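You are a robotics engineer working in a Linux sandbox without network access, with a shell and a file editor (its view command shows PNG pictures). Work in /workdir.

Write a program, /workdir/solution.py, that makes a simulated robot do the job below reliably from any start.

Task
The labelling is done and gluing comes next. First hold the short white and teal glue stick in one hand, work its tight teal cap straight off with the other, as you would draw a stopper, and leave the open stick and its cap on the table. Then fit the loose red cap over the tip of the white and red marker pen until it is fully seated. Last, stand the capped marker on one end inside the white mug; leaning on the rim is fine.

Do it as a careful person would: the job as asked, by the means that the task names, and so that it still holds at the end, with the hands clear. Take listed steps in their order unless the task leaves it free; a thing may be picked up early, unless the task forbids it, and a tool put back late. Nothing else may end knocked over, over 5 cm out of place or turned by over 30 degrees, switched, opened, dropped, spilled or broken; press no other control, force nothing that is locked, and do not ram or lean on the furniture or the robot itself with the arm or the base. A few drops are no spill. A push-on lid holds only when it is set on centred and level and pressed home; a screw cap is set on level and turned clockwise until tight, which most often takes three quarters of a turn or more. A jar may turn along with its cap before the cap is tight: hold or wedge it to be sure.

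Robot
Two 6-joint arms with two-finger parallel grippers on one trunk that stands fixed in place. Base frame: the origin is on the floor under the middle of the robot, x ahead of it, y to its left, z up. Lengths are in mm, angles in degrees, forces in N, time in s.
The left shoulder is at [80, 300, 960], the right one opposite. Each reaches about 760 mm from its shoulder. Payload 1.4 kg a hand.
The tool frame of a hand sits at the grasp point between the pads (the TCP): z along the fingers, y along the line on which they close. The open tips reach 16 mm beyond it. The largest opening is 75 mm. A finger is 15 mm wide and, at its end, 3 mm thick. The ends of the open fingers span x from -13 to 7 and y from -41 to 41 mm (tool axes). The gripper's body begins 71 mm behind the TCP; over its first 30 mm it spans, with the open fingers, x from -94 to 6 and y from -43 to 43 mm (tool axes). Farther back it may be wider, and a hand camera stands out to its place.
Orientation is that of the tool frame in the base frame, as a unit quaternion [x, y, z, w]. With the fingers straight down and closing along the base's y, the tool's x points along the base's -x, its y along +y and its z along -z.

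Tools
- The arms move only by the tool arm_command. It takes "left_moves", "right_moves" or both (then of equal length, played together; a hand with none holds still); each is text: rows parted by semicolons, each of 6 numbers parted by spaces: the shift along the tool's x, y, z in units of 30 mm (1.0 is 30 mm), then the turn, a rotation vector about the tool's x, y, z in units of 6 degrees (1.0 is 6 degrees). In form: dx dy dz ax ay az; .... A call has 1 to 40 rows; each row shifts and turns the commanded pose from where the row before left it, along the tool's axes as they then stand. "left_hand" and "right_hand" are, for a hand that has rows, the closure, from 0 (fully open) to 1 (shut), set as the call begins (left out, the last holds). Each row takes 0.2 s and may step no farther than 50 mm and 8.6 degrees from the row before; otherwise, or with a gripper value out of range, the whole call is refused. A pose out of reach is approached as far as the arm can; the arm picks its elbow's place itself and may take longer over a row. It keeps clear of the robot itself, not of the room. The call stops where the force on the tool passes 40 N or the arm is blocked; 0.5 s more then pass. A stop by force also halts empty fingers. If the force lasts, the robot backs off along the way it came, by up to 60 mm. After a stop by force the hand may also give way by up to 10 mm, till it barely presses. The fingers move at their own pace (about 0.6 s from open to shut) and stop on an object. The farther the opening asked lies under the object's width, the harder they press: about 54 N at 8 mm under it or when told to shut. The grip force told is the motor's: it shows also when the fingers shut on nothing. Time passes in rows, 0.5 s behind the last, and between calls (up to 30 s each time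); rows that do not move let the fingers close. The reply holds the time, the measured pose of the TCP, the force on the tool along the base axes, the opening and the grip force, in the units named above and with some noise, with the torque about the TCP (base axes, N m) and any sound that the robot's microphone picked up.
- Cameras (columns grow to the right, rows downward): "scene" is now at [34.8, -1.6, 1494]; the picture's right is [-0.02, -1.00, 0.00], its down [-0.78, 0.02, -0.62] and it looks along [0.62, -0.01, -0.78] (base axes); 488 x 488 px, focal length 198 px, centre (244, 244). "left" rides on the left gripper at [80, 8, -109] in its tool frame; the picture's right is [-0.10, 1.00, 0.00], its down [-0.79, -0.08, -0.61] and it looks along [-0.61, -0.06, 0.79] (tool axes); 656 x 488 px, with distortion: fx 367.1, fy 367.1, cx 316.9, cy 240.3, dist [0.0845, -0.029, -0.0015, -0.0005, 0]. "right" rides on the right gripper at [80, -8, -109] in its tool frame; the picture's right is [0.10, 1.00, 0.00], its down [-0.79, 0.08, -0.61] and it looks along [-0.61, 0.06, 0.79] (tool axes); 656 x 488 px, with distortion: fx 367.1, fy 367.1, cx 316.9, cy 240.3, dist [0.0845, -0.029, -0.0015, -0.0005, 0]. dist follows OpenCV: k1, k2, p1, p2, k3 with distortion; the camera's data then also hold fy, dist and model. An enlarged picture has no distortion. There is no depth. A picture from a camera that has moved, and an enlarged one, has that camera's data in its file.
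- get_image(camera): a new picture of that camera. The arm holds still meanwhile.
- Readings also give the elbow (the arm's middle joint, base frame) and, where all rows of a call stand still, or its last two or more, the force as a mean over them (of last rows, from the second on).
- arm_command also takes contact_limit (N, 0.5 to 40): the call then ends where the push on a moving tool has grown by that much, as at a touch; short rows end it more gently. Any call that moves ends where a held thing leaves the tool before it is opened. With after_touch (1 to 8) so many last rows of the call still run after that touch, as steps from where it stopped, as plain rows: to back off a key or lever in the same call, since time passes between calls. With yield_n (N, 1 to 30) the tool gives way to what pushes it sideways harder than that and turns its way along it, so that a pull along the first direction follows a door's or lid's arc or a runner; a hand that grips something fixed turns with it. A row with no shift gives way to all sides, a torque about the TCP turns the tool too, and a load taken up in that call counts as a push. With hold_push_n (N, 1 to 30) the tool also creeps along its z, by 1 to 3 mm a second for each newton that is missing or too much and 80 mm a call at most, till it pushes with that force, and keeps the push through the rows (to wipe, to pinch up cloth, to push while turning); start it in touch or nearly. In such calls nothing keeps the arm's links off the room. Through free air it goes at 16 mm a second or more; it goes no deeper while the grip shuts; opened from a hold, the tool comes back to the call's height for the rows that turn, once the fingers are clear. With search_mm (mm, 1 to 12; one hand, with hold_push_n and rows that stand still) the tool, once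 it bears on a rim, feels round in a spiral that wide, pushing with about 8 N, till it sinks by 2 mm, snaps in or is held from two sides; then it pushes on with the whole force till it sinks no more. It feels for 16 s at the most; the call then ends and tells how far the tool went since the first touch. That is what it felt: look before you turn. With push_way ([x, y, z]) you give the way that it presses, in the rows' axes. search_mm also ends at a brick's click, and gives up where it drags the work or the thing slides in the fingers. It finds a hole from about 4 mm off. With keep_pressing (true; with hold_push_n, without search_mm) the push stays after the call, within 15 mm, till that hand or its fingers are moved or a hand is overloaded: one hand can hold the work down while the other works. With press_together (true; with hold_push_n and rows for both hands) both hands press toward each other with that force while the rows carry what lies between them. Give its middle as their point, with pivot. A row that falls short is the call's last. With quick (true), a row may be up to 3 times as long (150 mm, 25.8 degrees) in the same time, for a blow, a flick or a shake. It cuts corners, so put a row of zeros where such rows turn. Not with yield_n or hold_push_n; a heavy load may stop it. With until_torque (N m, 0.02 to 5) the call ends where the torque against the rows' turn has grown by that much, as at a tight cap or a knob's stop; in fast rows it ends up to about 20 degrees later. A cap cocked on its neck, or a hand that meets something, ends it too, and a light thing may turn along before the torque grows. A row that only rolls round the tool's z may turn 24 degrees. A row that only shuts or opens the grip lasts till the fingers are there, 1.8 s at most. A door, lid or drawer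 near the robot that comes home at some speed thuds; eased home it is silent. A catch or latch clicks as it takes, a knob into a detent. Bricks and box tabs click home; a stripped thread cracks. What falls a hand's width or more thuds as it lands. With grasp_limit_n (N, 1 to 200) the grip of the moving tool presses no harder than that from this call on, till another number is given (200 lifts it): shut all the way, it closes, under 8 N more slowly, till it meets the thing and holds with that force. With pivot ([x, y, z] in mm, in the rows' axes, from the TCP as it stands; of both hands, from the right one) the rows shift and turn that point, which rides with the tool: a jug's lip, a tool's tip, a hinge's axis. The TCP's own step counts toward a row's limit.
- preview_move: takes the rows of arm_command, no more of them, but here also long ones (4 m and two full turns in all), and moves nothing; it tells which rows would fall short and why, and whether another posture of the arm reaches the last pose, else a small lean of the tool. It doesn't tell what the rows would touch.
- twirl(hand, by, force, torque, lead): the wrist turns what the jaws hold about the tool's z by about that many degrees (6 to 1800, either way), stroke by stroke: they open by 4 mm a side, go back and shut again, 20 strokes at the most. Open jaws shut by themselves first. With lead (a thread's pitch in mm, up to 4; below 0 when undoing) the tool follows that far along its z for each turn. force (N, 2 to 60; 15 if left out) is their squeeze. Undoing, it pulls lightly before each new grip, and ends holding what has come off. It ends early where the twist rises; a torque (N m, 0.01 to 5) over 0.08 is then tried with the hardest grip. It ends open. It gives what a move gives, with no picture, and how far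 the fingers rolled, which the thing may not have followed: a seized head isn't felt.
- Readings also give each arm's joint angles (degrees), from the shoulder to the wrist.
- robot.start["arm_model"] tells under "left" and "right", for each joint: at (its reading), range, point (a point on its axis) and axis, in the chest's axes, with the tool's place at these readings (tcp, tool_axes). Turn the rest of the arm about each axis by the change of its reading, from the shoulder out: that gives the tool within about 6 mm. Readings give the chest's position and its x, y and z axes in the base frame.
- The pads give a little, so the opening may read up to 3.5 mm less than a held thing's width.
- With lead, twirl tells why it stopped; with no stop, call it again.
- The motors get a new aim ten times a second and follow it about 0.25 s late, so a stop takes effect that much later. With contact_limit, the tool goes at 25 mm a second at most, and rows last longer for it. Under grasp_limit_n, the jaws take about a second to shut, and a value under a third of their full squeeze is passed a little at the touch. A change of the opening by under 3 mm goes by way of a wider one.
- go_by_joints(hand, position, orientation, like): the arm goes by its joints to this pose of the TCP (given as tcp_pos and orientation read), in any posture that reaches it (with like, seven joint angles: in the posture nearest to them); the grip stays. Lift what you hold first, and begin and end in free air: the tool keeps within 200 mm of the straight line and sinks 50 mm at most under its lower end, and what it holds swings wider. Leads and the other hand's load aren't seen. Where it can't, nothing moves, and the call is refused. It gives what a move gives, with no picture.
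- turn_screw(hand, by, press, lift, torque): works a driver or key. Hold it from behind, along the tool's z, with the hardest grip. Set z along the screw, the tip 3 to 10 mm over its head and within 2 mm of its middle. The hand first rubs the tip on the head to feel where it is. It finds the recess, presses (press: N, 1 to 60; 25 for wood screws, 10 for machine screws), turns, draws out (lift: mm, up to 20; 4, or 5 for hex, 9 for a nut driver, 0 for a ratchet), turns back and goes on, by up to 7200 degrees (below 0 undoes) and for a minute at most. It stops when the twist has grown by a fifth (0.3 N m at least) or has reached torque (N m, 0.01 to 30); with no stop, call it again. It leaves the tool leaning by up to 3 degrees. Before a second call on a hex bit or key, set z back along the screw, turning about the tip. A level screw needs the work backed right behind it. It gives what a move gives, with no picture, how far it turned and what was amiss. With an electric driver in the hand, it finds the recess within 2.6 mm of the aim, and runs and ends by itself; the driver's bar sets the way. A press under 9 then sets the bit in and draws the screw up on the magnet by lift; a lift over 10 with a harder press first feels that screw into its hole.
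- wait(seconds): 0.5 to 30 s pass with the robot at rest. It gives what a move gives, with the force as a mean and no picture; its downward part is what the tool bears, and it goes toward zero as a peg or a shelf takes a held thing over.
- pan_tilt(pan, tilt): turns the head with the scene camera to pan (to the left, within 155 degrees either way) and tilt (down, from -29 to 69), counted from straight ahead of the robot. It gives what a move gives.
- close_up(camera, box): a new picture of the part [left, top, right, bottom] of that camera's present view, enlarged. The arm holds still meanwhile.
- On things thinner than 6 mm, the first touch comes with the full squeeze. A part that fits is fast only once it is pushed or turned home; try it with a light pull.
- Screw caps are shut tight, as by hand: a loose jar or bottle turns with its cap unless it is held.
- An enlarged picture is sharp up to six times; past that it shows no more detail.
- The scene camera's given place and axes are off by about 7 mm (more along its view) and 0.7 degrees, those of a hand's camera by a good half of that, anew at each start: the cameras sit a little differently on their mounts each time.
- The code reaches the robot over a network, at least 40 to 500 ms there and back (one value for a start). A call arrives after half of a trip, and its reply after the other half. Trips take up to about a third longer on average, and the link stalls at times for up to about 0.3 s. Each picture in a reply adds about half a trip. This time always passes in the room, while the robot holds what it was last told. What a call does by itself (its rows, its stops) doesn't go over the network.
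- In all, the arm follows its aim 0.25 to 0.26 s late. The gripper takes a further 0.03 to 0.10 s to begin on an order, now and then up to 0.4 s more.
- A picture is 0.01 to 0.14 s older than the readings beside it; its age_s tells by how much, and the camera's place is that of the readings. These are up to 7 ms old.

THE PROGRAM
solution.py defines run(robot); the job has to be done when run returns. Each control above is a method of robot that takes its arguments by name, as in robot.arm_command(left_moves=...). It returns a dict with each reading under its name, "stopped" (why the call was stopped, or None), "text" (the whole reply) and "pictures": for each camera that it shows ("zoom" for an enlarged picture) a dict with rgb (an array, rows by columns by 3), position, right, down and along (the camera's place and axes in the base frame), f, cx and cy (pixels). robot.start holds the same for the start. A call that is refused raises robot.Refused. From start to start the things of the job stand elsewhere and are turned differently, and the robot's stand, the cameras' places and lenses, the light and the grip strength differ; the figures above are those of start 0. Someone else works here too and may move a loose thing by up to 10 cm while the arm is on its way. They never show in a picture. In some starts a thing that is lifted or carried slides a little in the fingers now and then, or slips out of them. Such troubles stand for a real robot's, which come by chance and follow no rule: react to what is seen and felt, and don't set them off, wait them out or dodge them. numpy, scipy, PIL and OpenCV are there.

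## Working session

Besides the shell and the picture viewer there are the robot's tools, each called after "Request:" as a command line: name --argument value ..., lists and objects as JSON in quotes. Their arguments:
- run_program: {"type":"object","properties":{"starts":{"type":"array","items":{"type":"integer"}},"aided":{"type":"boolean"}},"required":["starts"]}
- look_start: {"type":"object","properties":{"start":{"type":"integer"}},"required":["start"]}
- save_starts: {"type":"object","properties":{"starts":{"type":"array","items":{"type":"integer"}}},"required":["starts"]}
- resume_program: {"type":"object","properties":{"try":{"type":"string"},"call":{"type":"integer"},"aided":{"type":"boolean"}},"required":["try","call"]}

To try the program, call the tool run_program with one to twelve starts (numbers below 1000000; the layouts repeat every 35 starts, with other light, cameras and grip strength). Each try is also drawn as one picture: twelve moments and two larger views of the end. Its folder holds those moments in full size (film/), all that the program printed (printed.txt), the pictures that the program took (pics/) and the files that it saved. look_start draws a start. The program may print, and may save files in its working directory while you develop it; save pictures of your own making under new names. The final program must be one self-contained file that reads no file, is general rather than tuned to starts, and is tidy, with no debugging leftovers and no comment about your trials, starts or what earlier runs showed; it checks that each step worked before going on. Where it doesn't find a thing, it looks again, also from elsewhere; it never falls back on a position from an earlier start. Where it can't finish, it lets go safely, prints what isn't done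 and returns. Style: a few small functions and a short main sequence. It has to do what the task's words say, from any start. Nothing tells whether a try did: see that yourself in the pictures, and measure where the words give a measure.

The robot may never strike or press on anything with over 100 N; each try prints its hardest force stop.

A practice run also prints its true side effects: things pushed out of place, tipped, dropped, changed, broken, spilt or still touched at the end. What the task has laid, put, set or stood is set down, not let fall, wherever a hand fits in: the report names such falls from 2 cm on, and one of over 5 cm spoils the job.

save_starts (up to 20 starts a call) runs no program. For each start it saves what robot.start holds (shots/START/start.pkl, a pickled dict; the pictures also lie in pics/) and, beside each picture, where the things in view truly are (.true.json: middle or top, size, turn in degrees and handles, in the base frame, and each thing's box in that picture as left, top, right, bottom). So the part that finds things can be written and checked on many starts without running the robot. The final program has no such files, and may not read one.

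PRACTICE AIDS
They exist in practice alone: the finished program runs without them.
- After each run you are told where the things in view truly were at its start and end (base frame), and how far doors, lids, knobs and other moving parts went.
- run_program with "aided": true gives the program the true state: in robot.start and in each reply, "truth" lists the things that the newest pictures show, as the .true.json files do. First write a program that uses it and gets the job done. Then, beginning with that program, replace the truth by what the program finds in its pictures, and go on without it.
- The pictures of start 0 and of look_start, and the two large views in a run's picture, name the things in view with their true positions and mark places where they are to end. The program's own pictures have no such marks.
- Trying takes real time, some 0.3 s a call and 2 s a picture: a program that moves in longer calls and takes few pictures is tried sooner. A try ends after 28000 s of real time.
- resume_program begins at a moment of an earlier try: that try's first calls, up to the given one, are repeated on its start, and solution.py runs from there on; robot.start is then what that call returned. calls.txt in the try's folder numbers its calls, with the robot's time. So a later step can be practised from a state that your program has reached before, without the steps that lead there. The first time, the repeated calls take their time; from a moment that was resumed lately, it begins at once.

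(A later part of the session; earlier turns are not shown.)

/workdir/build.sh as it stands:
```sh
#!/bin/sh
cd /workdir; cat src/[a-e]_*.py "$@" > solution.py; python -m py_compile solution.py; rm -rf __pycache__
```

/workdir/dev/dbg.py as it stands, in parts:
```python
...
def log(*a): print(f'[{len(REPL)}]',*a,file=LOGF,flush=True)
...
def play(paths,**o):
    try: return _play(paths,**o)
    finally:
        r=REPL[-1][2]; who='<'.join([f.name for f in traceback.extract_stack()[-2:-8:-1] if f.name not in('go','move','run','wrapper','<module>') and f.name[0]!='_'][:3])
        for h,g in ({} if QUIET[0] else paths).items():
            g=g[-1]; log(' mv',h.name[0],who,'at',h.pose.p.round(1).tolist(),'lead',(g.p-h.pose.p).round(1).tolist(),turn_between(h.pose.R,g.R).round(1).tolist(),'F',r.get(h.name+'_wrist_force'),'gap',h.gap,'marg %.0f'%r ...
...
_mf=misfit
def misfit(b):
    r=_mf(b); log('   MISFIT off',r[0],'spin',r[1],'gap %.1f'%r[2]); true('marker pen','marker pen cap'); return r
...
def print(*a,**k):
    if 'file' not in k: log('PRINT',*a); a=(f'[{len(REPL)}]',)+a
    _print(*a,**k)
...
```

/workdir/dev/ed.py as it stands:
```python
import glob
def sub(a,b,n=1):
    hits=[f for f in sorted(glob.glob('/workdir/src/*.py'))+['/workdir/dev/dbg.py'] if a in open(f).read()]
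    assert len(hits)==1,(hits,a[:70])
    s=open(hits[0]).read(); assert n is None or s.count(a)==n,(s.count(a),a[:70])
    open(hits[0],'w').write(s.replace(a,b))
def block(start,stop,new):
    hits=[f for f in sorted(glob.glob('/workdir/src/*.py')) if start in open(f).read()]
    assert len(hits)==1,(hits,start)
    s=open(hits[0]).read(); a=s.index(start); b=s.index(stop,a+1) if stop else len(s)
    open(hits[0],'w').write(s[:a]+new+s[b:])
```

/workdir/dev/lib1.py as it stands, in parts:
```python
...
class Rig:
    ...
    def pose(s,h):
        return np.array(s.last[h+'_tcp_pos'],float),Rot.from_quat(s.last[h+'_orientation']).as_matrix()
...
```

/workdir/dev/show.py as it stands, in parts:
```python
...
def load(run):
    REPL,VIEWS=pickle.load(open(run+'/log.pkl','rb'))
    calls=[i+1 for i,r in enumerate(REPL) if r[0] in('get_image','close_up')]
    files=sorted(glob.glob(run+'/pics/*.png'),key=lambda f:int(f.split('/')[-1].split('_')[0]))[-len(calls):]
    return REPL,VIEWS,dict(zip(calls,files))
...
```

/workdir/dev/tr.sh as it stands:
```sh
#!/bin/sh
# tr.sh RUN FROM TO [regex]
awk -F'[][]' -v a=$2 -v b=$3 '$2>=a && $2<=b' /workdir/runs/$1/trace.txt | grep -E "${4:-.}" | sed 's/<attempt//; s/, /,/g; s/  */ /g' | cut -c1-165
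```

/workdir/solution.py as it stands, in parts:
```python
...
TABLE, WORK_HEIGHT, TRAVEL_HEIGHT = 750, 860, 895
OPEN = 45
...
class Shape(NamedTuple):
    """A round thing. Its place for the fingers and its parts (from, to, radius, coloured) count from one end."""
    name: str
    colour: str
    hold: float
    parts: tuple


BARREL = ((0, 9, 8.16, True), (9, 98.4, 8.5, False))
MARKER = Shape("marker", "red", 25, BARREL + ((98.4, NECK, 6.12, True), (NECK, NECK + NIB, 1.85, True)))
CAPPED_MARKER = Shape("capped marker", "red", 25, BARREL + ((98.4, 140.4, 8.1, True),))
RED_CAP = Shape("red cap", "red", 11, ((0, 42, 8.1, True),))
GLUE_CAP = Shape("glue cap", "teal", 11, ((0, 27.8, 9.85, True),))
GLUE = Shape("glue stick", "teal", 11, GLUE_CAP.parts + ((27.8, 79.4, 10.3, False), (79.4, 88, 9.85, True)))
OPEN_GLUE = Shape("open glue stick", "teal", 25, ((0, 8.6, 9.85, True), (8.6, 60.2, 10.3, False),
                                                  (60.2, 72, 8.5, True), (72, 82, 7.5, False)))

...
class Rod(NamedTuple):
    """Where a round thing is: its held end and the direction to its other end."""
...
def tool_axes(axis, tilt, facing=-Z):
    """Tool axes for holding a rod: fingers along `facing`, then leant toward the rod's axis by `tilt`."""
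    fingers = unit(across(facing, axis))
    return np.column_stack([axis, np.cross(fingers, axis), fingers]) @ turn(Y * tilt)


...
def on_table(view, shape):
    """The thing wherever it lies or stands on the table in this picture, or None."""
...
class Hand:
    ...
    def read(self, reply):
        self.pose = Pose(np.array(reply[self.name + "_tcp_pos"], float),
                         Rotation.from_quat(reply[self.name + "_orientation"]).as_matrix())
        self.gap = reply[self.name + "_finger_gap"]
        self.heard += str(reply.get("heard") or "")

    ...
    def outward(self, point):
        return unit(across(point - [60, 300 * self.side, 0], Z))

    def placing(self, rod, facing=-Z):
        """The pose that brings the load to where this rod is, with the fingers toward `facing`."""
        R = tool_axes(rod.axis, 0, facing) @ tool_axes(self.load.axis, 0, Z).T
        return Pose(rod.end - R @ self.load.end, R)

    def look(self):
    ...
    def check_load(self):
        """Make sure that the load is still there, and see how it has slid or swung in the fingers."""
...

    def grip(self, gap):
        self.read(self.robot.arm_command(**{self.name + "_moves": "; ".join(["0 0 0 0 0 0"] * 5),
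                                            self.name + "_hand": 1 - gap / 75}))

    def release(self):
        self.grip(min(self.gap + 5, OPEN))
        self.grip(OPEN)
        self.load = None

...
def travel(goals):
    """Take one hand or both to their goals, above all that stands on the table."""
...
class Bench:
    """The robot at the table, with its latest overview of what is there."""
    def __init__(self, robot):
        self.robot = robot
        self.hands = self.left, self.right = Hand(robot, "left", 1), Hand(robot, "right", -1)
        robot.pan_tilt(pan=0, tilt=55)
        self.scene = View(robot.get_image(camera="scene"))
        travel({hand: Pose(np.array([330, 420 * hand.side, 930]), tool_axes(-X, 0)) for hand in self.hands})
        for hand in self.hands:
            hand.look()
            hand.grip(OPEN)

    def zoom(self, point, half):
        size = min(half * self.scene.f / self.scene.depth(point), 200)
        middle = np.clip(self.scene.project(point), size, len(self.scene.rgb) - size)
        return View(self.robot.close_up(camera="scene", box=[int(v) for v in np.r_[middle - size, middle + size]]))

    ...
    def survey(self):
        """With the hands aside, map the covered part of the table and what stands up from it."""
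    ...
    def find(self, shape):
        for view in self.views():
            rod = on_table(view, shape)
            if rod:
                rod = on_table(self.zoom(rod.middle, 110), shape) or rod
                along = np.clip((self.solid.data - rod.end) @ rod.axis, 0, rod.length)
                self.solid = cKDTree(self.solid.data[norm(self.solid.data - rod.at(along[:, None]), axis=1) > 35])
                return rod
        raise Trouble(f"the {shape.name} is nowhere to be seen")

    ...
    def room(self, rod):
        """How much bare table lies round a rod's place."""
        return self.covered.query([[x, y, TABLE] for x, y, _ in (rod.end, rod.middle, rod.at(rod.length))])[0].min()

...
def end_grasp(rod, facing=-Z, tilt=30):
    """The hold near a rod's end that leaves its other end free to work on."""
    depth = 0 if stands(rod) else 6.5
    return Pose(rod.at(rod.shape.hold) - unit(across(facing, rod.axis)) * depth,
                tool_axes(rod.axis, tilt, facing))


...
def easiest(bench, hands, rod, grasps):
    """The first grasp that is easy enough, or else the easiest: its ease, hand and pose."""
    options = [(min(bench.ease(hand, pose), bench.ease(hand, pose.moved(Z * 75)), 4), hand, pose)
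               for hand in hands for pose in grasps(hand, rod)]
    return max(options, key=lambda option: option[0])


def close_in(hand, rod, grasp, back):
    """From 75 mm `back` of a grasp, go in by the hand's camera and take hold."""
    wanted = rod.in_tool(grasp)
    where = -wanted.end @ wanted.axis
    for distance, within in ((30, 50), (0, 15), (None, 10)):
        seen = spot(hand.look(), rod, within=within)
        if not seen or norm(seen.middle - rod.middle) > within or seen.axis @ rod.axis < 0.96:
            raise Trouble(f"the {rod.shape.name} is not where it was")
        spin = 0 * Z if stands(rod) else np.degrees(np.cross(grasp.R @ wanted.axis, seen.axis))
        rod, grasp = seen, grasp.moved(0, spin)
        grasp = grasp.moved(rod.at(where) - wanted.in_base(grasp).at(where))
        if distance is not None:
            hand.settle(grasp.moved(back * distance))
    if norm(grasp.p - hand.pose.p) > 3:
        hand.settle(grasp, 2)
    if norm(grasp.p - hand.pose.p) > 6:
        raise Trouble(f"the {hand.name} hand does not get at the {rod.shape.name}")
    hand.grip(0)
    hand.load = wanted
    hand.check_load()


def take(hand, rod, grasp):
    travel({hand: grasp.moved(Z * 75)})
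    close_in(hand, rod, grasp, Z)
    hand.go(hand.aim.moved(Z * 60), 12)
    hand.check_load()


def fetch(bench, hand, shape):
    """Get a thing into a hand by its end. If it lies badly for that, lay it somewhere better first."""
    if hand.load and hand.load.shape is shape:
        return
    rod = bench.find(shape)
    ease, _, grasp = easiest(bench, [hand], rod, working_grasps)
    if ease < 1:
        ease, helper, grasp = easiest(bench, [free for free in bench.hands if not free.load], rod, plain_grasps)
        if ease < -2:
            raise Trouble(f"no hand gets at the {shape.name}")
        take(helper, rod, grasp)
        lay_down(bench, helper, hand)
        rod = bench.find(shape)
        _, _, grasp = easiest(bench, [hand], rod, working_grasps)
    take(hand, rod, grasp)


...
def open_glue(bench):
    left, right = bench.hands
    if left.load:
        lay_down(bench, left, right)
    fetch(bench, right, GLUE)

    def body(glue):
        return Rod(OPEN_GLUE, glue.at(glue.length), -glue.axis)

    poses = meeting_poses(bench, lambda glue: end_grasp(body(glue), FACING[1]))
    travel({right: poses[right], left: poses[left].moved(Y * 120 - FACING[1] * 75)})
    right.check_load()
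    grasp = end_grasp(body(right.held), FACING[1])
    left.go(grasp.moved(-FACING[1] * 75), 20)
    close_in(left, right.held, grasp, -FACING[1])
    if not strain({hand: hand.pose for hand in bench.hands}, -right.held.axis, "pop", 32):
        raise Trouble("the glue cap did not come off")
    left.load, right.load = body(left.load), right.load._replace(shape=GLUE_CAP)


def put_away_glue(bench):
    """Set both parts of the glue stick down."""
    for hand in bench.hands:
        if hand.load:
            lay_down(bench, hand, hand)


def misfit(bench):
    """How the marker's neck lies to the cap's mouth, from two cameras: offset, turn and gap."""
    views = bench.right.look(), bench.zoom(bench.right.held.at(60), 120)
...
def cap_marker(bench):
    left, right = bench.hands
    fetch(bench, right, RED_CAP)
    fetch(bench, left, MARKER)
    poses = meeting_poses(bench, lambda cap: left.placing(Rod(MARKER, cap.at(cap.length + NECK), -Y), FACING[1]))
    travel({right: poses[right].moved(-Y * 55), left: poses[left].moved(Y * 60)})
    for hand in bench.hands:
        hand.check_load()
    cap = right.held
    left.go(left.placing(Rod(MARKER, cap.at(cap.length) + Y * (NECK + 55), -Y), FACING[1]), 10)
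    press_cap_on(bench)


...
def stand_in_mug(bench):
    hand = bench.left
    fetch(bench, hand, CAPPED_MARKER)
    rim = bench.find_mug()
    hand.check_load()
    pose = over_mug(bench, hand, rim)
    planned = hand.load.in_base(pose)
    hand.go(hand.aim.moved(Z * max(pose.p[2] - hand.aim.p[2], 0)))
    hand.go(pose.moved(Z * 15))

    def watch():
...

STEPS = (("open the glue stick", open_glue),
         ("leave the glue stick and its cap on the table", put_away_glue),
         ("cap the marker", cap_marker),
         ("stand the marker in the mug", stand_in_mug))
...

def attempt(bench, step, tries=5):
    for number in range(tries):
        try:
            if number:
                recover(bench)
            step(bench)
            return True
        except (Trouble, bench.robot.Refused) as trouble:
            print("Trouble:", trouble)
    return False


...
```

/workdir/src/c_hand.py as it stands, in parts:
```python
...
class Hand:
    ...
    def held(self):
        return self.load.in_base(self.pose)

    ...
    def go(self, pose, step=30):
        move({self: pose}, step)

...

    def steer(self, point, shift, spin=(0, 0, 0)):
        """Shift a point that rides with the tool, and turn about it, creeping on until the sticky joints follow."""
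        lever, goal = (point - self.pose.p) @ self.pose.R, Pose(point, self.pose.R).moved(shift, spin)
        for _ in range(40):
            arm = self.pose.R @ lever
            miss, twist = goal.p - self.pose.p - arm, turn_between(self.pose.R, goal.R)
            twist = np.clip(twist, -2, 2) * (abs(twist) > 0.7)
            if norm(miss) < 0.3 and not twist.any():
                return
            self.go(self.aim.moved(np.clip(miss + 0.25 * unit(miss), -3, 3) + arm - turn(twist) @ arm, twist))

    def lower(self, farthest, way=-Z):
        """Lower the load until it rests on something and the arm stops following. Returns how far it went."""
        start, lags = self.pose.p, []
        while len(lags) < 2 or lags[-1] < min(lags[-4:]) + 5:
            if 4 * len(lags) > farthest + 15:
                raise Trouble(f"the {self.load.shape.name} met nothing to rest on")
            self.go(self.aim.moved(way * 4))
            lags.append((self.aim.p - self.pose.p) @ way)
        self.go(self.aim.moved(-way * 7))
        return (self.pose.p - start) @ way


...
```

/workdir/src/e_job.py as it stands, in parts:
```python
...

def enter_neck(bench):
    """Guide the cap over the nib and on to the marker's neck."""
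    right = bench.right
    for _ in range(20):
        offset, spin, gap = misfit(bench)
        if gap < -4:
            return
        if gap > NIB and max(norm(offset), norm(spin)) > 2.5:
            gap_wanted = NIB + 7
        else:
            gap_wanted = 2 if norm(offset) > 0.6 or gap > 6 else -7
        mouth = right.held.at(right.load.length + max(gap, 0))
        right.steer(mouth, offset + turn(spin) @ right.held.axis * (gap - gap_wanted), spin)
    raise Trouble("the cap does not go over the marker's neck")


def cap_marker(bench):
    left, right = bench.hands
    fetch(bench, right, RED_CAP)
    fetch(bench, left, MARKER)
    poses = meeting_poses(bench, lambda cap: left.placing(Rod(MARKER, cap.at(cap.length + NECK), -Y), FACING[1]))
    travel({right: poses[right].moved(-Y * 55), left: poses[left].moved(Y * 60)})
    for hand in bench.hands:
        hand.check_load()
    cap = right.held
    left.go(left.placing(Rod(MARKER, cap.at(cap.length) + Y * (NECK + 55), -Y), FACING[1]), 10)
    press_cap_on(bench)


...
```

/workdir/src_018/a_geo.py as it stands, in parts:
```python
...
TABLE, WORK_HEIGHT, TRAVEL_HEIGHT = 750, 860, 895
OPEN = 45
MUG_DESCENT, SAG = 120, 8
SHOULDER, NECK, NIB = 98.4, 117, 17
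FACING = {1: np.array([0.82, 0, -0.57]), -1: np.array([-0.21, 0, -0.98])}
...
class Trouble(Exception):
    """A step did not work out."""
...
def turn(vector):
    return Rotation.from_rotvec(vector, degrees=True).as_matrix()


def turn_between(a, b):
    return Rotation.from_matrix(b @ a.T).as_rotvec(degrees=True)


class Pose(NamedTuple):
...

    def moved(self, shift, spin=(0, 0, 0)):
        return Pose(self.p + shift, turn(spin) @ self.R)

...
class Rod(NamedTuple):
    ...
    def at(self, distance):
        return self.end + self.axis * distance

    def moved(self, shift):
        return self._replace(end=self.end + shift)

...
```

```bash
cd /workdir && dev/tr.sh 019_start31 0 400 'MISFIT|STEER|STRAIN|EXTRA'; tail -1 runs/019_start31/trace.txt
```

```text
[6] MISFIT off [-0.01 0.06 7.4 ] spin [ 6.05 -0.02 -3.13] gap 56.4
[46] STEER [ 1.71 32.41 10.55] calls 40 left [ 0.25 -0.32 -0.3 ] lead [0.73 1.38 0.54] L [443.8,21.7,870.7]
[49] MISFIT off [-0.67 0.31 -2.86] spin [-0.06 0.01 -0.1 ] gap 22.9
[84] STEER [-0.73 -0.79 -2.96] calls 35 left [ 0.16 0.11 -0.19] lead [1.4 1.27 0.71] L [443.7,21.2,870.3]
[87] MISFIT off [ 0.18 0.07 -0.85] spin [ 0.42 -0.04 0.15] gap 22.4
[124] STEER [ 1.3 20.43 1.22] calls 37 left [-0.06 0.03 0.15] lead [2.81 2.12 7.13] L [443.5,21.2,869.7]
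[127] MISFIT off [-0.89 0.21 -1.65] spin [-0.28 0.1 -0.86] gap 2.9
[130] STEER [-0.82 1.11 -1.57] calls 3 left [ 0.01 -0.15 0.07] lead [-0.68 2.15 5.03] L [443.5,21.2,869.7]
[133] MISFIT off [ 0.07 -0.01 0.05] spin [ 0.55 -0.16 1.21] gap 1.9
[173] STEER [0.55 8.87 0.99] calls 40 left [-0.84 0.32 -2.31] lead [0.1 8.61 7.19] L [446.1,24.8,869.3]
[176] MISFIT off [ 3.22 0.14 -3.18] spin [-0.13 -0.04 0.47] gap -0.6
[214] STEER [ 3.11 -2.46 -3.42] calls 38 left [ 0.04 0.02 -0.08] lead [ 2.66 0.95 -0.96] L [445.6,23.9,868.5]
[217] MISFIT off [-0.3 0.17 -1.67] spin [-0.65 0.12 -0.94] gap -1.6
[257] STEER [-0.49 -3.42 -1.98] calls 40 left [ 0.7 -0.01 0.86] lead [0.9 0.32 0.91] L [444.6,23.0,868.2]
[260] MISFIT off [-0.28 -0.09 1.03] spin [ 0.08 0.03 -0.39] gap 0.9
[273] STEER [-0.34 -1.18 0.92] calls 13 left [-0.06 -0.18 -0.23] lead [2.64 0.57 3.42] L [444.4,22.9,868.1]
[276] MISFIT off [-0.24 0.06 -0.5 ] spin [ 0.24 0.03 -0.39] gap 1.9
[307] STEER [0.26 8.94 0.38] calls 31 left [ 0. -0.15 0.14] lead [0.37 4.88 2.55] L [446.7,27.1,866.1]
[310] MISFIT off [ 2.87 0.19 -3.05] spin [-0.07 -0.15 1.35] gap -0.6
[320] STEER [ 2.8 -2.4 -3.33] calls 10 left [-0.17 0.17 0.03] lead [2.64 1.65 0.02] L [445.7,25.9,866.4]
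[323] MISFIT off [-0.36 -0.03 0.3 ] spin [-1.48 0.27 -2.09] gap -1.6
[363] STEER [-0.07 5.36 0.8 ] calls 40 left [-0.15 -0.1 0.06] lead [ 2.16 0.29 -4.8 ] L [445.9,24.9,867.2]
[366] MISFIT off [-0.54 -0.03 0.74] spin [-2.75 0.22 -0.6 ] gap -8.1
[377] EXTRA {'heard': 'snap'}
[377] STRAIN True
[381] MISFIT off [0. 0. 0.] spin [0. 0. 0.] gap -18.6
[384] real 730 s
```

```bash
cd /workdir && cat > dev/st.py <<'E'
import sys,pickle,numpy as np
from scipy.spatial.transform import Rotation as Ro
np.set_printoptions(precision=1,suppress=True,linewidth=200,floatmode='fixed')
run='runs/'+sys.argv[1]; a,b=map(int,sys.argv[2:4]); st=int(sys.argv[4]) if len(sys.argv)>4 else 1
R,_=pickle.load(open(run+'/log.pkl','rb')); S=pickle.load(open(run+'/states.pkl','rb'))
def P(c):
    r=R[c-1][2]; return np.array(r['right_tcp_pos']),Ro.from_quat(r['right_orientation']),np.array(r['right_joint angles'])
p0,R0,q0=P(a); l=S[a]['right']['load']; m=np.array(l[1])+42*np.array(l[2])
for c in range(a,b+1,st):
    p,Q,q=P(c); A=S[c]['right']['aim']; AR=Ro.from_matrix(A[1])
    print(c,'pt',p+Q.apply(m)-p0-R0.apply(m),'rot',(Q*R0.inv()).as_rotvec(True),'aim',A[0]+AR.apply(m)-p0-R0.apply(m),(AR*R0.inv()).as_rotvec(True),'q',(q-q0)[[0,1,3,4,5,6]])
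E
python dev/st.py 019_start31 49 84 2; python dev/st.py 019_start31 133 141;  python dev/st.py 019_start31 276 281
```

```text
Traceback (most recent call last):
  File "/workdir/dev/st.py", line 8, in <module>
    p0,R0,q0=P(a); l=S[a]['right']['load']; m=np.array(l[1])+42*np.array(l[2])
             ~^^^
  File "/workdir/dev/st.py", line 7, in P
    r=R[c-1][2]; return np.array(r['right_tcp_pos']),Ro.from_quat(r['right_orientation']),np.array(r['right_joint angles'])
                                 ~^^^^^^^^^^^^^^^^^
KeyError: 'right_tcp_pos'
Traceback (most recent call last):
  File "/workdir/dev/st.py", line 8, in <module>
    p0,R0,q0=P(a); l=S[a]['right']['load']; m=np.array(l[1])+42*np.array(l[2])
             ~^^^
  File "/workdir/dev/st.py", line 7, in P
    r=R[c-1][2]; return np.array(r['right_tcp_pos']),Ro.from_quat(r['right_orientation']),np.array(r['right_joint angles'])
                                 ~^^^^^^^^^^^^^^^^^
KeyError: 'right_tcp_pos'
Traceback (most recent call last):
  File "/workdir/dev/st.py", line 8, in <module>
    p0,R0,q0=P(a); l=S[a]['right']['load']; m=np.array(l[1])+42*np.array(l[2])
             ~^^^
  File "/workdir/dev/st.py", line 7, in P
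    r=R[c-1][2]; return np.array(r['right_tcp_pos']),Ro.from_quat(r['right_orientation']),np.array(r['right_joint angles'])
                                 ~^^^^^^^^^^^^^^^^^
KeyError: 'right_tcp_pos'
```

```bash
cd /workdir && sed -i "s/    r=R\[c-1\]\[2\]; return/    while 'right_tcp_pos' not in R[c-1][2]: c-=1\n    r=R[c-1][2]; return/" dev/st.py; python dev/st.py 019_start31 49 84 2; python dev/st.py 019_start31 133 141;  python dev/st.py 019_start31 276 281
```

```text
49 pt [ 0.0  0.0 -0.0] rot [0.0 0.0 0.0] aim [0.6 1.6 0.9] [ 0.6 -0.1 -0.1] q [0.0 0.0 0.0 0.0 0.0 0.0]
51 pt [ 0.4 -0.5 -1.1] rot [ 0.0 -0.2  0.1] aim [-1.3  0.4 -5.1] [ 0.6 -0.1 -0.1] q [-0.1  0.1  0.0 -0.4  0.0 -0.1]
53 pt [-0.6 -1.0 -4.1] rot [-0.0 -0.1  0.0] aim [-2.7  0.3 -5.8] [ 0.6 -0.1 -0.1] q [-0.2  0.3  0.4 -0.8  0.0 -0.1]
55 pt [-1.2 -1.1 -3.6] rot [0.0 0.0 0.0] aim [-2.5  0.2 -3.0] [ 0.6 -0.1 -0.1] q [-0.1  0.3  0.4 -0.7  0.0 -0.1]
57 pt [-2.0 -0.5 -3.8] rot [-0.0  0.3  0.0] aim [-1.0  0.5 -1.3] [ 0.6 -0.1 -0.1] q [-0.1  0.3  0.4 -0.5  0.0 -0.1]
59 pt [-0.1 -1.2 -2.1] rot [-0.1  0.2  0.0] aim [ 0.1  0.3 -1.7] [ 0.6 -0.1 -0.1] q [-0.2  0.3 -0.1  0.1  0.0 -0.1]
61 pt [ 0.2 -0.4 -2.2] rot [-0.1 -0.1 -0.0] aim [-1.6  0.7 -4.0] [ 0.6 -0.1 -0.1] q [-0.1  0.3  0.0 -0.3  0.0 -0.1]
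63 pt [-2.1 -0.6 -4.2] rot [-0.1  0.2  0.1] aim [-1.7  0.6 -3.3] [ 0.6 -0.1 -0.1] q [-0.1  0.3  0.5 -0.5  0.0 -0.1]
65 pt [-0.6 -0.7 -2.5] rot [ 0.0  0.2 -0.0] aim [ 0.9  0.9 -1.7] [ 0.6 -0.1 -0.1] q [-0.1  0.3  0.1 -0.2  0.0 -0.2]
67 pt [-0.4 -1.0 -2.5] rot [ 0.0  0.2 -0.0] aim [ 0.5  0.6 -3.1] [ 0.6 -0.1 -0.1] q [-0.2  0.3  0.1 -0.1  0.0 -0.2]
69 pt [-0.3 -0.5 -2.7] rot [-0.0  0.0  0.1] aim [-0.5  0.7 -4.4] [ 0.6 -0.1 -0.1] q [-0.1  0.3  0.1 -0.3  0.0 -0.1]
71 pt [-0.2 -0.8 -2.7] rot [0.0 0.0 0.0] aim [-1.9  0.3 -5.1] [ 0.6 -0.1 -0.1] q [-0.1  0.3  0.1 -0.3  0.0 -0.2]
73 pt [-1.5 -1.0 -3.6] rot [ 0.0  0.2 -0.0] aim [-1.8  0.6 -4.6] [ 0.6 -0.1 -0.1] q [-0.2  0.3  0.3 -0.4  0.0 -0.2]
75 pt [-1.6 -0.9 -3.6] rot [-0.0  0.3  0.0] aim [ 0.3  0.6 -3.1] [ 0.6 -0.1 -0.1] q [-0.1  0.3  0.3 -0.3 -0.1 -0.2]
77 pt [ 0.0 -0.8 -2.3] rot [ 0.0  0.0 -0.1] aim [ 0.7  0.5 -3.2] [ 0.6 -0.1 -0.1] q [-0.2  0.4 -0.1 -0.1 -0.1 -0.2]
79 pt [-0.2 -0.7 -3.1] rot [ 0.0 -0.0  0.1] aim [-1.4  0.7 -4.8] [ 0.6 -0.1 -0.1] q [-0.1  0.4  0.2 -0.6 -0.1 -0.2]
81 pt [-1.3 -0.8 -4.0] rot [0.0 0.1 0.1] aim [-1.7  0.7 -3.4] [ 0.6 -0.1 -0.1] q [-0.1  0.4  0.4 -0.5 -0.1 -0.2]
83 pt [-1.0 -0.6 -2.7] rot [ 0.0  0.2 -0.0] aim [ 0.1  0.7 -1.3] [ 0.6 -0.1 -0.1] q [-0.1  0.3  0.0  0.0 -0.1 -0.2]
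133 pt [0.0 0.0 0.0] rot [0.0 0.0 0.0] aim [-0.7  2.2  5.3] [ 0.4 -0.5  0.1] q [0.0 0.0 0.0 0.0 0.0 0.0]
134 pt [-0.2  2.8  5.1] rot [ 0.0 -0.3  0.9] aim [-0.0  5.2  6.3] [ 0.4 -0.4  1.3] q [ 0.4  0.0 -1.5  2.1  0.0 -1.0]
135 pt [0.7 3.5 4.8] rot [ 0.0 -0.5  1.0] aim [0.8 8.2 3.3] [ 0.4 -0.4  1.3] q [ 0.5  0.1 -1.5  1.6  0.0 -0.9]
136 pt [2.0 4.9 3.1] rot [ 0.1 -0.8  1.0] aim [ 0.7 11.2  0.3] [ 0.4 -0.4  1.3] q [ 0.6  0.4 -1.6  0.9  0.0 -0.6]
137 pt [3.7 7.0 2.2] rot [ 0.2 -1.2  0.9] aim [-0.9 14.2 -1.9] [ 0.4 -0.4  1.3] q [ 0.9  0.4 -1.4 -0.4  0.0  0.1]
138 pt [3.8 8.6 0.4] rot [ 0.1 -0.4  0.3] aim [-3.9 16.1 -3.3] [0.4 0.6 1.3] q [ 1.1  0.5 -1.1 -1.0  0.0  1.4]
139 pt [ 0.6  8.3 -0.1] rot [ 0.0 -0.0  0.8] aim [-6.8 16.4 -2.6] [0.4 0.6 2.2] q [ 1.1  0.6 -1.1 -0.1  0.0  0.7]
140 pt [ 0.7  8.6 -0.0] rot [-0.0 -0.1  0.8] aim [-6.9 17.0 -1.3] [0.4 0.6 2.2] q [ 1.2  0.6 -1.1 -0.2  0.0  0.7]
141 pt [0.4 8.6 0.1] rot [ 0.0 -0.0  0.8] aim [-7.0 17.3 -0.1] [0.4 0.6 2.2] q [ 1.2  0.5 -1.1 -0.1  0.0  0.7]
276 pt [0.0 0.0 0.0] rot [0.0 0.0 0.0] aim [2.8 0.6 3.3] [-0.2 -0.7 -0.2] q [0.0 0.0 0.0 0.0 0.0 0.0]
277 pt [-0.2  1.1  0.2] rot [0.0 0.1 0.1] aim [3.0 3.6 3.7] [-0.2 -0.7 -0.2] q [ 0.2  0.0  0.0 -0.1  0.0  0.3]
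278 pt [-0.1  3.7  0.2] rot [ 0.0  0.4 -0.0] aim [3.5 6.6 3.9] [-0.2 -0.7 -0.2] q [ 0.6  0.0 -0.1 -0.4  0.0  1.0]
279 pt [1.3 4.7 0.1] rot [-0.1  0.5 -0.5] aim [3.9 9.6 4.1] [-0.2 -0.7 -0.2] q [ 0.7  0.0 -0.1 -0.8  0.0  1.8]
280 pt [2.9 6.1 0.2] rot [-0.1  0.4 -0.7] aim [ 2.8 12.6  4.4] [-0.2 -0.7 -0.2] q [ 0.9 -0.1  0.1 -1.7  0.0  2.6]
281 pt [ 3.5  7.2 -0.1] rot [-0.2  0.1 -1.2] aim [-0.0 15.6  4.6] [-0.2 -0.7 -0.2] q [ 1.1 -0.5  0.9 -3.1  0.2  3.6]
```

```bash
cd /workdir && export PYTHONPATH=$PYTHONPATH:dev && python - <<'E'
from ed import *
block("    def steer(self","    def lower(",'''    def steer(self, point, shift, spin):
        """Shift a point that rides with the tool, and turn about it, creeping on until the sticky joints follow."""
        lever, goal = (point - self.pose.p) @ self.pose.R, Pose(point, self.pose.R).moved(shift, spin)
        for _ in range(15):
            point = self.pose.p + self.pose.R @ lever
            miss, twist = goal.p - point, turn_between(self.pose.R, goal.R)
            if norm(miss) < 0.7 and norm(twist) < 1.5:
                return
            self.go(self.aim.moved(np.clip(miss, -6, 6), twist * (norm(twist) > 1.2), self.aim.R @ lever))

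''')
sub('''    def moved(self, shift, spin=(0, 0, 0)):
        return Pose(self.p + shift, turn(spin) @ self.R)''','''    def moved(self, shift, spin=(0, 0, 0), lever=0 * Z):
        """Shifted, and turned about the point at the end of `lever`."""
        return Pose(self.p + shift + lever - turn(spin) @ lever, turn(spin) @ self.R)''')
block("def enter_neck(bench):","def cap_marker",'''def enter_neck(bench):
    """Guide the cap over the nib and on to the marker's neck.

    The cap comes aslant and a little to one side, so that the neck's edge dips into its mouth.
    Sliding it across then centres the two, and it is straightened as it goes on."""
    right = bench.right
    for _ in range(20):
        offset, spin, gap = misfit(bench)
        if gap < -5:
            return
        offset, spin = offset + X * 1.5, spin + Z * SLANT
        axis, mouth = turn(spin) @ right.held.axis, right.held.at(right.load.length + max(gap, 0))
        if gap > NIB and max(norm(offset), norm(spin)) > 3:
            right.steer(mouth, offset + axis * (gap - NIB - 6), spin)
        elif gap > 5 or norm(offset) > 1 or norm(spin) > 3:
            right.steer(mouth, offset + axis * (gap - 1), spin)
        else:
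            stages = [(0, 0, 0), (gap + 9, 0, 0), (gap + 11, 9, 0), (gap + 17, 5, SLANT), (gap + 22, 2, SLANT)]
            play({right: [right.aim.moved(axis * push - X * sweep, -Z * straighten, mouth - right.pose.p)
                          for a, b in zip(stages, stages[1:]) for push, sweep, straighten in np.linspace(a, b, 8)]})
    raise Trouble("the cap does not go over the marker's neck")


''')
sub("OPEN = 45\n","OPEN = 45\nSLANT = 6\n")
E
python -c "
import numpy as np
print(np.cross([0,1,0],[-1,0,0]))"
python dev/resume.py 'for k in range(3):
    enter_neck(bench); print("in")
    right.go(right.aim.moved(-right.held.axis*55+np.array([3,0,-3.])*0),3); right.go(right.aim.moved(np.array([3,0,4.])*(-1)**k,(2,0,2)),3)
press_cap_on(bench); print("capped")' 018_start31:160 018_start16:183 018_start24:162
```

```text
[0 0 1]
```

Request:
resume_program --try "018_start31" --call 160 --aided false

```text
start 31: the program ran to its end; ended at 447 s after 219 calls; force stops 0; side effects: marker is still touched; picture: runs/020_start31/film.png
truly, at the start (base frame, mm): glue stick middle [430.0, 9.0, 760.0], turned 0.0 degrees; marker pen middle [431.0, 153.0, 758.0], turned 0.0 degrees; mug middle [776.0, 184.0, 797.0], turned 6.0 degrees; left robot wheel middle [571.0, -444.0, 779.0], turned to -0.0 degrees (shut 0.0, open 360.0); wheeled robot middle [590.0, -497.0, 814.0], turned -140.0 degrees; robot power switch middle [606.0, -507.0, 846.0], slid to 7.0 (shut 0.0, open 7.0); glue stick cap middle [430.0, -24.0, 760.0], turned 0.0 degrees; obstacle block middle [610.0, -52.0, 795.0], turned 0.0 degrees; marker pen cap middle [510.0, 140.0, 771.0], turned -90.0 degrees
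truly, at the end (base frame, mm): glue stick middle [356.0, 99.0, 761.0], turned -1.0 degrees; marker pen middle [451.0, -19.0, 856.0], turned -1.0 degrees; mug middle [776.0, 184.0, 797.0], turned 6.0 degrees; marker pen cap middle [450.0, -72.0, 856.0], turned -180.0 degrees; glue stick cap middle [402.0, -141.0, 760.0], turned 2.0 degrees; obstacle block middle [610.0, -52.0, 795.0], turned 0.0 degrees; blue usb stick middle [749.0, -36.0, 754.0], turned -174.0 degrees; left robot wheel middle [571.0, -444.0, 779.0], turned to -0.0 degrees (shut 0.0, open 360.0); red usb stick middle [809.0, -31.0, 754.0], turned -174.0 degrees; wheeled robot middle [590.0, -497.0, 814.0], turned -140.0 degrees
truly, parts that move: left robot wheel turns from 0 (shut) to 360 (open) degrees: -0 at the start, -0 to -0 on the way, -0 at the end; robot power switch slides from 0 (shut) to 7 (open) mm: 7 at the start, 7 to 7 on the way, 7 at the end
[42] in
[134] in
[161] in
[219] capped
```

```bash
cd /workdir && dev/tr.sh 020_start31 0 900 'MISFIT|STEER|STRAIN|EXTRA|mv r enter' | cut -c1-110; tail -1 runs/020_start31/trace.txt
```

```text
[6] MISFIT off [-0.1 0.06 7.52] spin [ 6.15 -0.02 -3.05] gap 56.4
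[21] STEER [-0.37 33.4 10.83] calls 15 left [ 0.22 0.02 -0.18] lead [3.01 3.04 5.5 ] L [443.6,22.4,870.7]
[24] MISFIT off [-2.59 0.12 -2.75] spin [-0.22 0.62 -6.65] gap 23.4
[29] STEER [-2.07 22.5 -0.69] calls 5 left [ 0.21 -0.5 0.04] lead [2.86 2.94 8.19] L [443.6,22.2,870.7]
[32] MISFIT off [-2.22 0.06 -1.92] spin [-0.16 0.62 -6.8 ] gap 0.9
[35] STEER [-0.72 -0.04 -1.93] calls 3 left [ 0.26 -0.07 -0.49] lead [0.93 2.96 6.38] L [443.4,21.9,870.9]
[38] MISFIT off [-1.33 -0.07 0.14] spin [-1.5 0.53 -6.48] gap 0.4
[39] mv r enter_neck at [445.2,-82.4,868.7] lead [1.0,6.8,6.7] [0.9,-1.0,0.7] F [-0.9,-1.4,-1.4] gap 16.2 marg
[42] MISFIT off [0. 0. 0.] spin [0. 0. 0.] gap -18.6
[47] MISFIT off [ 3.17 1.24 -10.56] spin [-1.18 0.2 -1.28] gap 27.9
[55] STEER [ 4.42 6.12 -10.05] calls 8 left [-0.33 0.17 0.18] lead [-1.63 0.65 -4.08] L [442.9,21.3,870.4]
[58] MISFIT off [-1.77 0.12 -2.01] spin [-1.08 0.72 -7.04] gap 22.4
[65] STEER [-1.09 21.51 -0.03] calls 7 left [ 0.64 -0.2 0.19] lead [2.95 2.04 5.2 ] L [443.4,22.0,870.1]
[68] MISFIT off [-0.22 0.14 -1.85] spin [-1.08 0.44 -5.78] gap 2.9
[77] STEER [ 1.2 2.05 -1.73] calls 9 left [ 0.06 0.26 -0.25] lead [ 1.3 0.85 -1.1 ] L [443.6,22.1,869.9]
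[80] MISFIT off [-0.64 0.05 -1.07] spin [ 0.55 0.44 -5.79] gap -0.6
[84] STEER [ 0.93 -1.55 -1.2 ] calls 4 left [0.31 0.25 0.26] lead [ 1.56 -0.06 -4.4 ] L [443.6,22.0,869.9]
[87] MISFIT off [-0.9 -0.05 0.24] spin [ 1.04 0.48 -6.03] gap 0.9
[88] mv r enter_neck at [450.0,-92.3,858.6] lead [-2.5,12.0,4.8] [0.5,-0.8,1.6] F [-1.8,-4.5,-0.6] gap 16.2 ma
[91] MISFIT off [ 1.35 -0.2 1.29] spin [ 3.12 -0.51 3.96] gap -0.6
[98] STEER [ 2.99 -1.79 1.11] calls 7 left [-0.42 -0.18 -0.42] lead [1.52 1.35 6.31] L [445.1,27.8,864.1]
[101] MISFIT off [-2.63 -0.09 -0.89] spin [-2.78 0.68 -7.21] gap -2.1
[116] STEER [-0.96 -3.19 -1.13] calls 15 left [ 0.21 -0.14 0.66] lead [1.25 0.4 2.05] L [444.6,25.6,865.4]
[119] MISFIT off [-2.61 -0.38 2.62] spin [-0.15 0.56 -6.78] gap -1.1
[127] STEER [-1.01 -2.48 2.45] calls 8 left [ 0.21 0.22 -0.57] lead [2.41 0.16 2.43] L [444.0,25.1,865.6]
[130] MISFIT off [-2.06 -0.09 -0.32] spin [ 1.03 0.59 -6.38] gap 0.9
[131] mv r enter_neck at [448.2,-79.7,862.6] lead [3.1,3.7,2.8] [0.1,-0.6,-0.1] F [-1.5,-1.5,0.2] gap 16.2 mar
[134] MISFIT off [0. 0. 0.] spin [0. 0. 0.] gap -18.6
[139] MISFIT off [ 3.53 -0.27 2.25] spin [ 0.5 0.24 -2.51] gap 29.4
[142] STEER [4.72 6.12 2.94] calls 3 left [-0.07 -0.45 -0.4 ] lead [-0.62 1.71 -2.8 ] L [442.8,23.0,866.9]
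[145] MISFIT off [-2.85 -0.05 -0.85] spin [-0.76 0.65 -6.2 ] gap 24.9
[154] STEER [-2.4 23.83 1.48] calls 9 left [-0.11 -0.09 0.55] lead [2.01 2.68 7.87] L [443.3,23.2,866.9]
[157] MISFIT off [-1.48 -0.01 -0.56] spin [-1.68 0.61 -6.64] gap 1.4
[158] mv r enter_neck at [446.9,-79.8,862.9] lead [0.8,5.4,9.4] [1.4,-0.6,0.2] F [-1.4,-1.0,-1.5] gap 16.2 mar
[161] MISFIT off [0. 0. 0.] spin [0. 0. 0.] gap -18.6
[166] MISFIT off [ -1.15 1.69 -11.86] spin [-2.2 0.4 -2.54] gap 26.9
[174] STEER [ 0.19 5.59 -11.47] calls 8 left [-0.45 0.03 -0.14] lead [-1.58 0.99 -3.95] L [442.4,22.2,867.2]
[177] MISFIT off [-2.01 0.19 -2.49] spin [-0.81 0.64 -6.13] gap 22.9
[191] STEER [-1.35 22.07 -0.38] calls 14 left [-0.37 -0.04 -0.47] lead [0.17 0.67 3.07] L [442.9,22.3,867.2]
[194] MISFIT off [-1.95 0.09 -1.9 ] spin [-0.62 0.63 -6.79] gap 0.9
[196] STEER [-0.45 -0.01 -1.91] calls 2 left [ 0.23 -0.51 -0.02] lead [-0.3 0.65 1.45] L [442.8,22.3,867.2]
[199] MISFIT off [-1.68 -0.07 -0.06] spin [-1.9 0.56 -6.7 ] gap 0.9
[200] mv r enter_neck<press_cap_on at [445.3,-81.9,863.1] lead [-0.8,4.0,2.1] [0.0,-0.3,0.2] F [-0.5,-1.5,-0.4
[203] MISFIT off [0. 0. 0.] spin [0. 0. 0.] gap -18.6
[212] EXTRA {'heard': 'snap'}
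[212] STRAIN True
[216] MISFIT off [0. 0. 0.] spin [0. 0. 0.] gap -18.6
[219] real 415 s
```

```bash
cd /workdir && export PYTHONPATH=$PYTHONPATH:dev && python - <<'E'
from ed import *
sub("SLANT = 6","SLANT = 7")
sub('''    colour: str
    hold: float''','''    colour: str
    hand: str
    hold: float''')
sub('Shape("marker", "red", 25','Shape("marker", "red", "left", 25')
sub('Shape("capped marker", "red", 25','Shape("capped marker", "red", "left", 25')
sub('Shape("red cap", "red", 11','Shape("red cap", "red", "right", 11')
sub('Shape("glue cap", "teal", 11','Shape("glue cap", "teal", "right", 11')
sub('Shape("glue stick", "teal", 11','Shape("glue stick", "teal", "right", 11')
sub('''Shape("open glue stick", "teal", 25, ((0, 8.6, 9.85, True), (8.6, 60.2, 10.3, False),
''','''Shape("open glue stick", "teal", "left", 25, ((0, 8.6, 9.85, True), (8.6, 60.2, 10.3, False),
        ''')
block("    def grip(self","    def release(",'''    def grip(self, gap, force=200):
        self.read(self.robot.arm_command(**{self.name + "_moves": "; ".join(["0 0 0 0 0 0"] * 5),
                                            self.name + "_hand": 1 - gap / 75}, grasp_limit_n=force))

''')
sub("    hand.grip(0)\n","    hand.grip(0, force=7)\n    hand.grip(0)\n")
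block("        travel({hand: Pose(np.array([330, 420","    def zoom(",'''        self.homes, self.laid = {}, set()

    def prepare(self):
        """Find where the hands' cameras sit, over the bare table, and half close the fingers."""
        travel({hand: Pose(np.array([330, 420 * hand.side, 930]), tool_axes(-X, 0)) for hand in self.hands})
        for hand in self.hands:
            hand.look()
            hand.grip(OPEN)

''')
sub("""                rod = on_table(self.zoom(rod.middle, 110), shape) or rod
""","""                rod = on_table(self.zoom(rod.middle, 110), shape) or rod
                self.homes.setdefault(shape, rod.middle)
""")
block("def fetch(bench, hand, shape):",None,'''def shift_elsewhere(bench, rod):
    """Pick a thing up with whichever free hand gets at it, and lay it where it should be."""
    ease, hand, grasp = easiest(bench, [hand for hand in bench.hands if not hand.load], rod, plain_grasps)
    if ease < -2:
        raise Trouble(f"no hand gets at the {rod.shape.name}")
    take(hand, rod, grasp)
    lay_down(bench, hand)


def fetch(bench, shape):
    """Get a thing into its hand by its end. If it lies badly for that, lay it somewhere better first."""
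    hand = getattr(bench, shape.hand)
    for holder in bench.hands:
        if holder.load and holder.load.shape is shape:
            if holder is hand and hand.load.axis[0] > 0.45 and hand.load.end @ hand.load.axis > -shape.hold - 9:
                return
            lay_down(bench, holder)
    for _ in range(3):
        rod = bench.find(shape)
        ease, _, grasp = easiest(bench, [hand], rod, working_grasps)
        if ease >= 1:
            return take(hand, rod, grasp)
        shift_elsewhere(bench, rod)
    raise Trouble(f"the {hand.name} hand does not get at the {shape.name}")


def free_place(bench, hand):
    """The pose that sets a hand's load on bare table: the glue's parts where it lay, other things within easy reach."""
    load, options = hand.load, []
    owner = getattr(bench, load.shape.hand)
    near = bench.homes[GLUE] if load.shape in (OPEN_GLUE, GLUE_CAP) else (400, 120 * owner.side, TABLE)
    tilt = np.degrees(np.arcsin(load.axis[2]))
    for x, y, yaw in product(range(260, 620, 20), range(-340, 350, 20), (0, 45, 90)):
        point = np.array([x, y, TABLE])
        if load.length < 50 and tilt > 44:
            rod = Rod(load.shape, point + Z * load.length, -Z)
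            pose, regrasp = hand.placing(rod, hand.outward(point)), end_grasp(rod, owner.outward(point), 55)
        else:
            axis = turn(Z * (180 + (90 - yaw) * owner.side)) @ turn(Y * max(tilt - 38, 0)) @ X
            rod = Rod(load.shape, point + Z * load.radius - (axis + Z * axis[2]) * load.length / 2, axis)
            pose, regrasp = hand.placing(rod), end_grasp(rod)
        ease = min((bench.room(rod) - 35) / 2, bench.ease(hand, pose), bench.ease(owner, regrasp), 10)
        options.append((ease - norm(point - near) / 40 - yaw / 20, pose))
    return max(options, key=lambda option: option[0])[1]


def lay_down(bench, hand):
    bench.survey()
    hand.check_load()
    travel({hand: free_place(bench, hand).moved(Z * 28)})
    hand.check_load()
    hand.lower(60)
    bench.laid.add(hand.load.shape)
    hand.release()
    hand.go(hand.aim.moved(Z * 60), 12)


def empty_hands(bench):
    for hand in bench.hands:
        if hand.load:
            lay_down(bench, hand)


''')
sub('''    if left.load:
        lay_down(bench, left, right)
    fetch(bench, right, GLUE)''','''    fetch(bench, GLUE)''')
block("def put_away_glue(bench):","def misfit(",'''def put_away_glue(bench):
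    """Set both parts of the glue stick down; one that has slipped out of the fingers is picked up for that."""
    empty_hands(bench)
    for shape in (OPEN_GLUE, GLUE_CAP):
        if shape not in bench.laid:
            shift_elsewhere(bench, bench.find(shape))


''')
sub("fetch(bench, right, RED_CAP)","fetch(bench, RED_CAP)")
sub("fetch(bench, left, MARKER)","fetch(bench, MARKER)")
sub("fetch(bench, hand, CAPPED_MARKER)","fetch(bench, CAPPED_MARKER)")
sub('''    right = bench.right
    for _ in range(20):
        offset, spin, gap = misfit(bench)
        if gap < -5:
            return
        offset, spin = offset + X * 1.5, spin + Z * SLANT''','''    right, near = bench.right, False
    for _ in range(25):
        offset, spin, gap = misfit(bench)
        if gap < -5:
            if near:
                return
            raise Trouble("the marker's tip is not in sight")
        offset, spin, near = offset + X * 1.8, spin + Z * SLANT, gap < NIB''')
sub("(gap + 22, 2, SLANT)","(gap + 22, 3, SLANT)")
sub('STEPS = (("open the glue stick", open_glue),','STEPS = (("get the hands ready", Bench.prepare),\n         ("open the glue stick", open_glue),')
block("def attempt(bench",None,'''def works(bench, step):
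    try:
        step(bench)
    except (Trouble, bench.robot.Refused) as trouble:
        print("Trouble:", trouble)
        return False
    return True


def attempt(bench, step, tries=6):
    for _ in range(tries):
        if works(bench, step):
            return True
        works(bench, recover)
    return False


def run(robot):
    bench = Bench(robot)
    for index, (_, step) in enumerate(STEPS):
        if not attempt(bench, step):
            attempt(bench, empty_hands)
            print("Not done:", "; ".join(words for words, _ in STEPS[index:]))
            return
    print("Done.")
''')
E
./build.sh dev/dbg.py; python -m pyflakes solution.py 2>/dev/null | head
```

```text
(no output)
```

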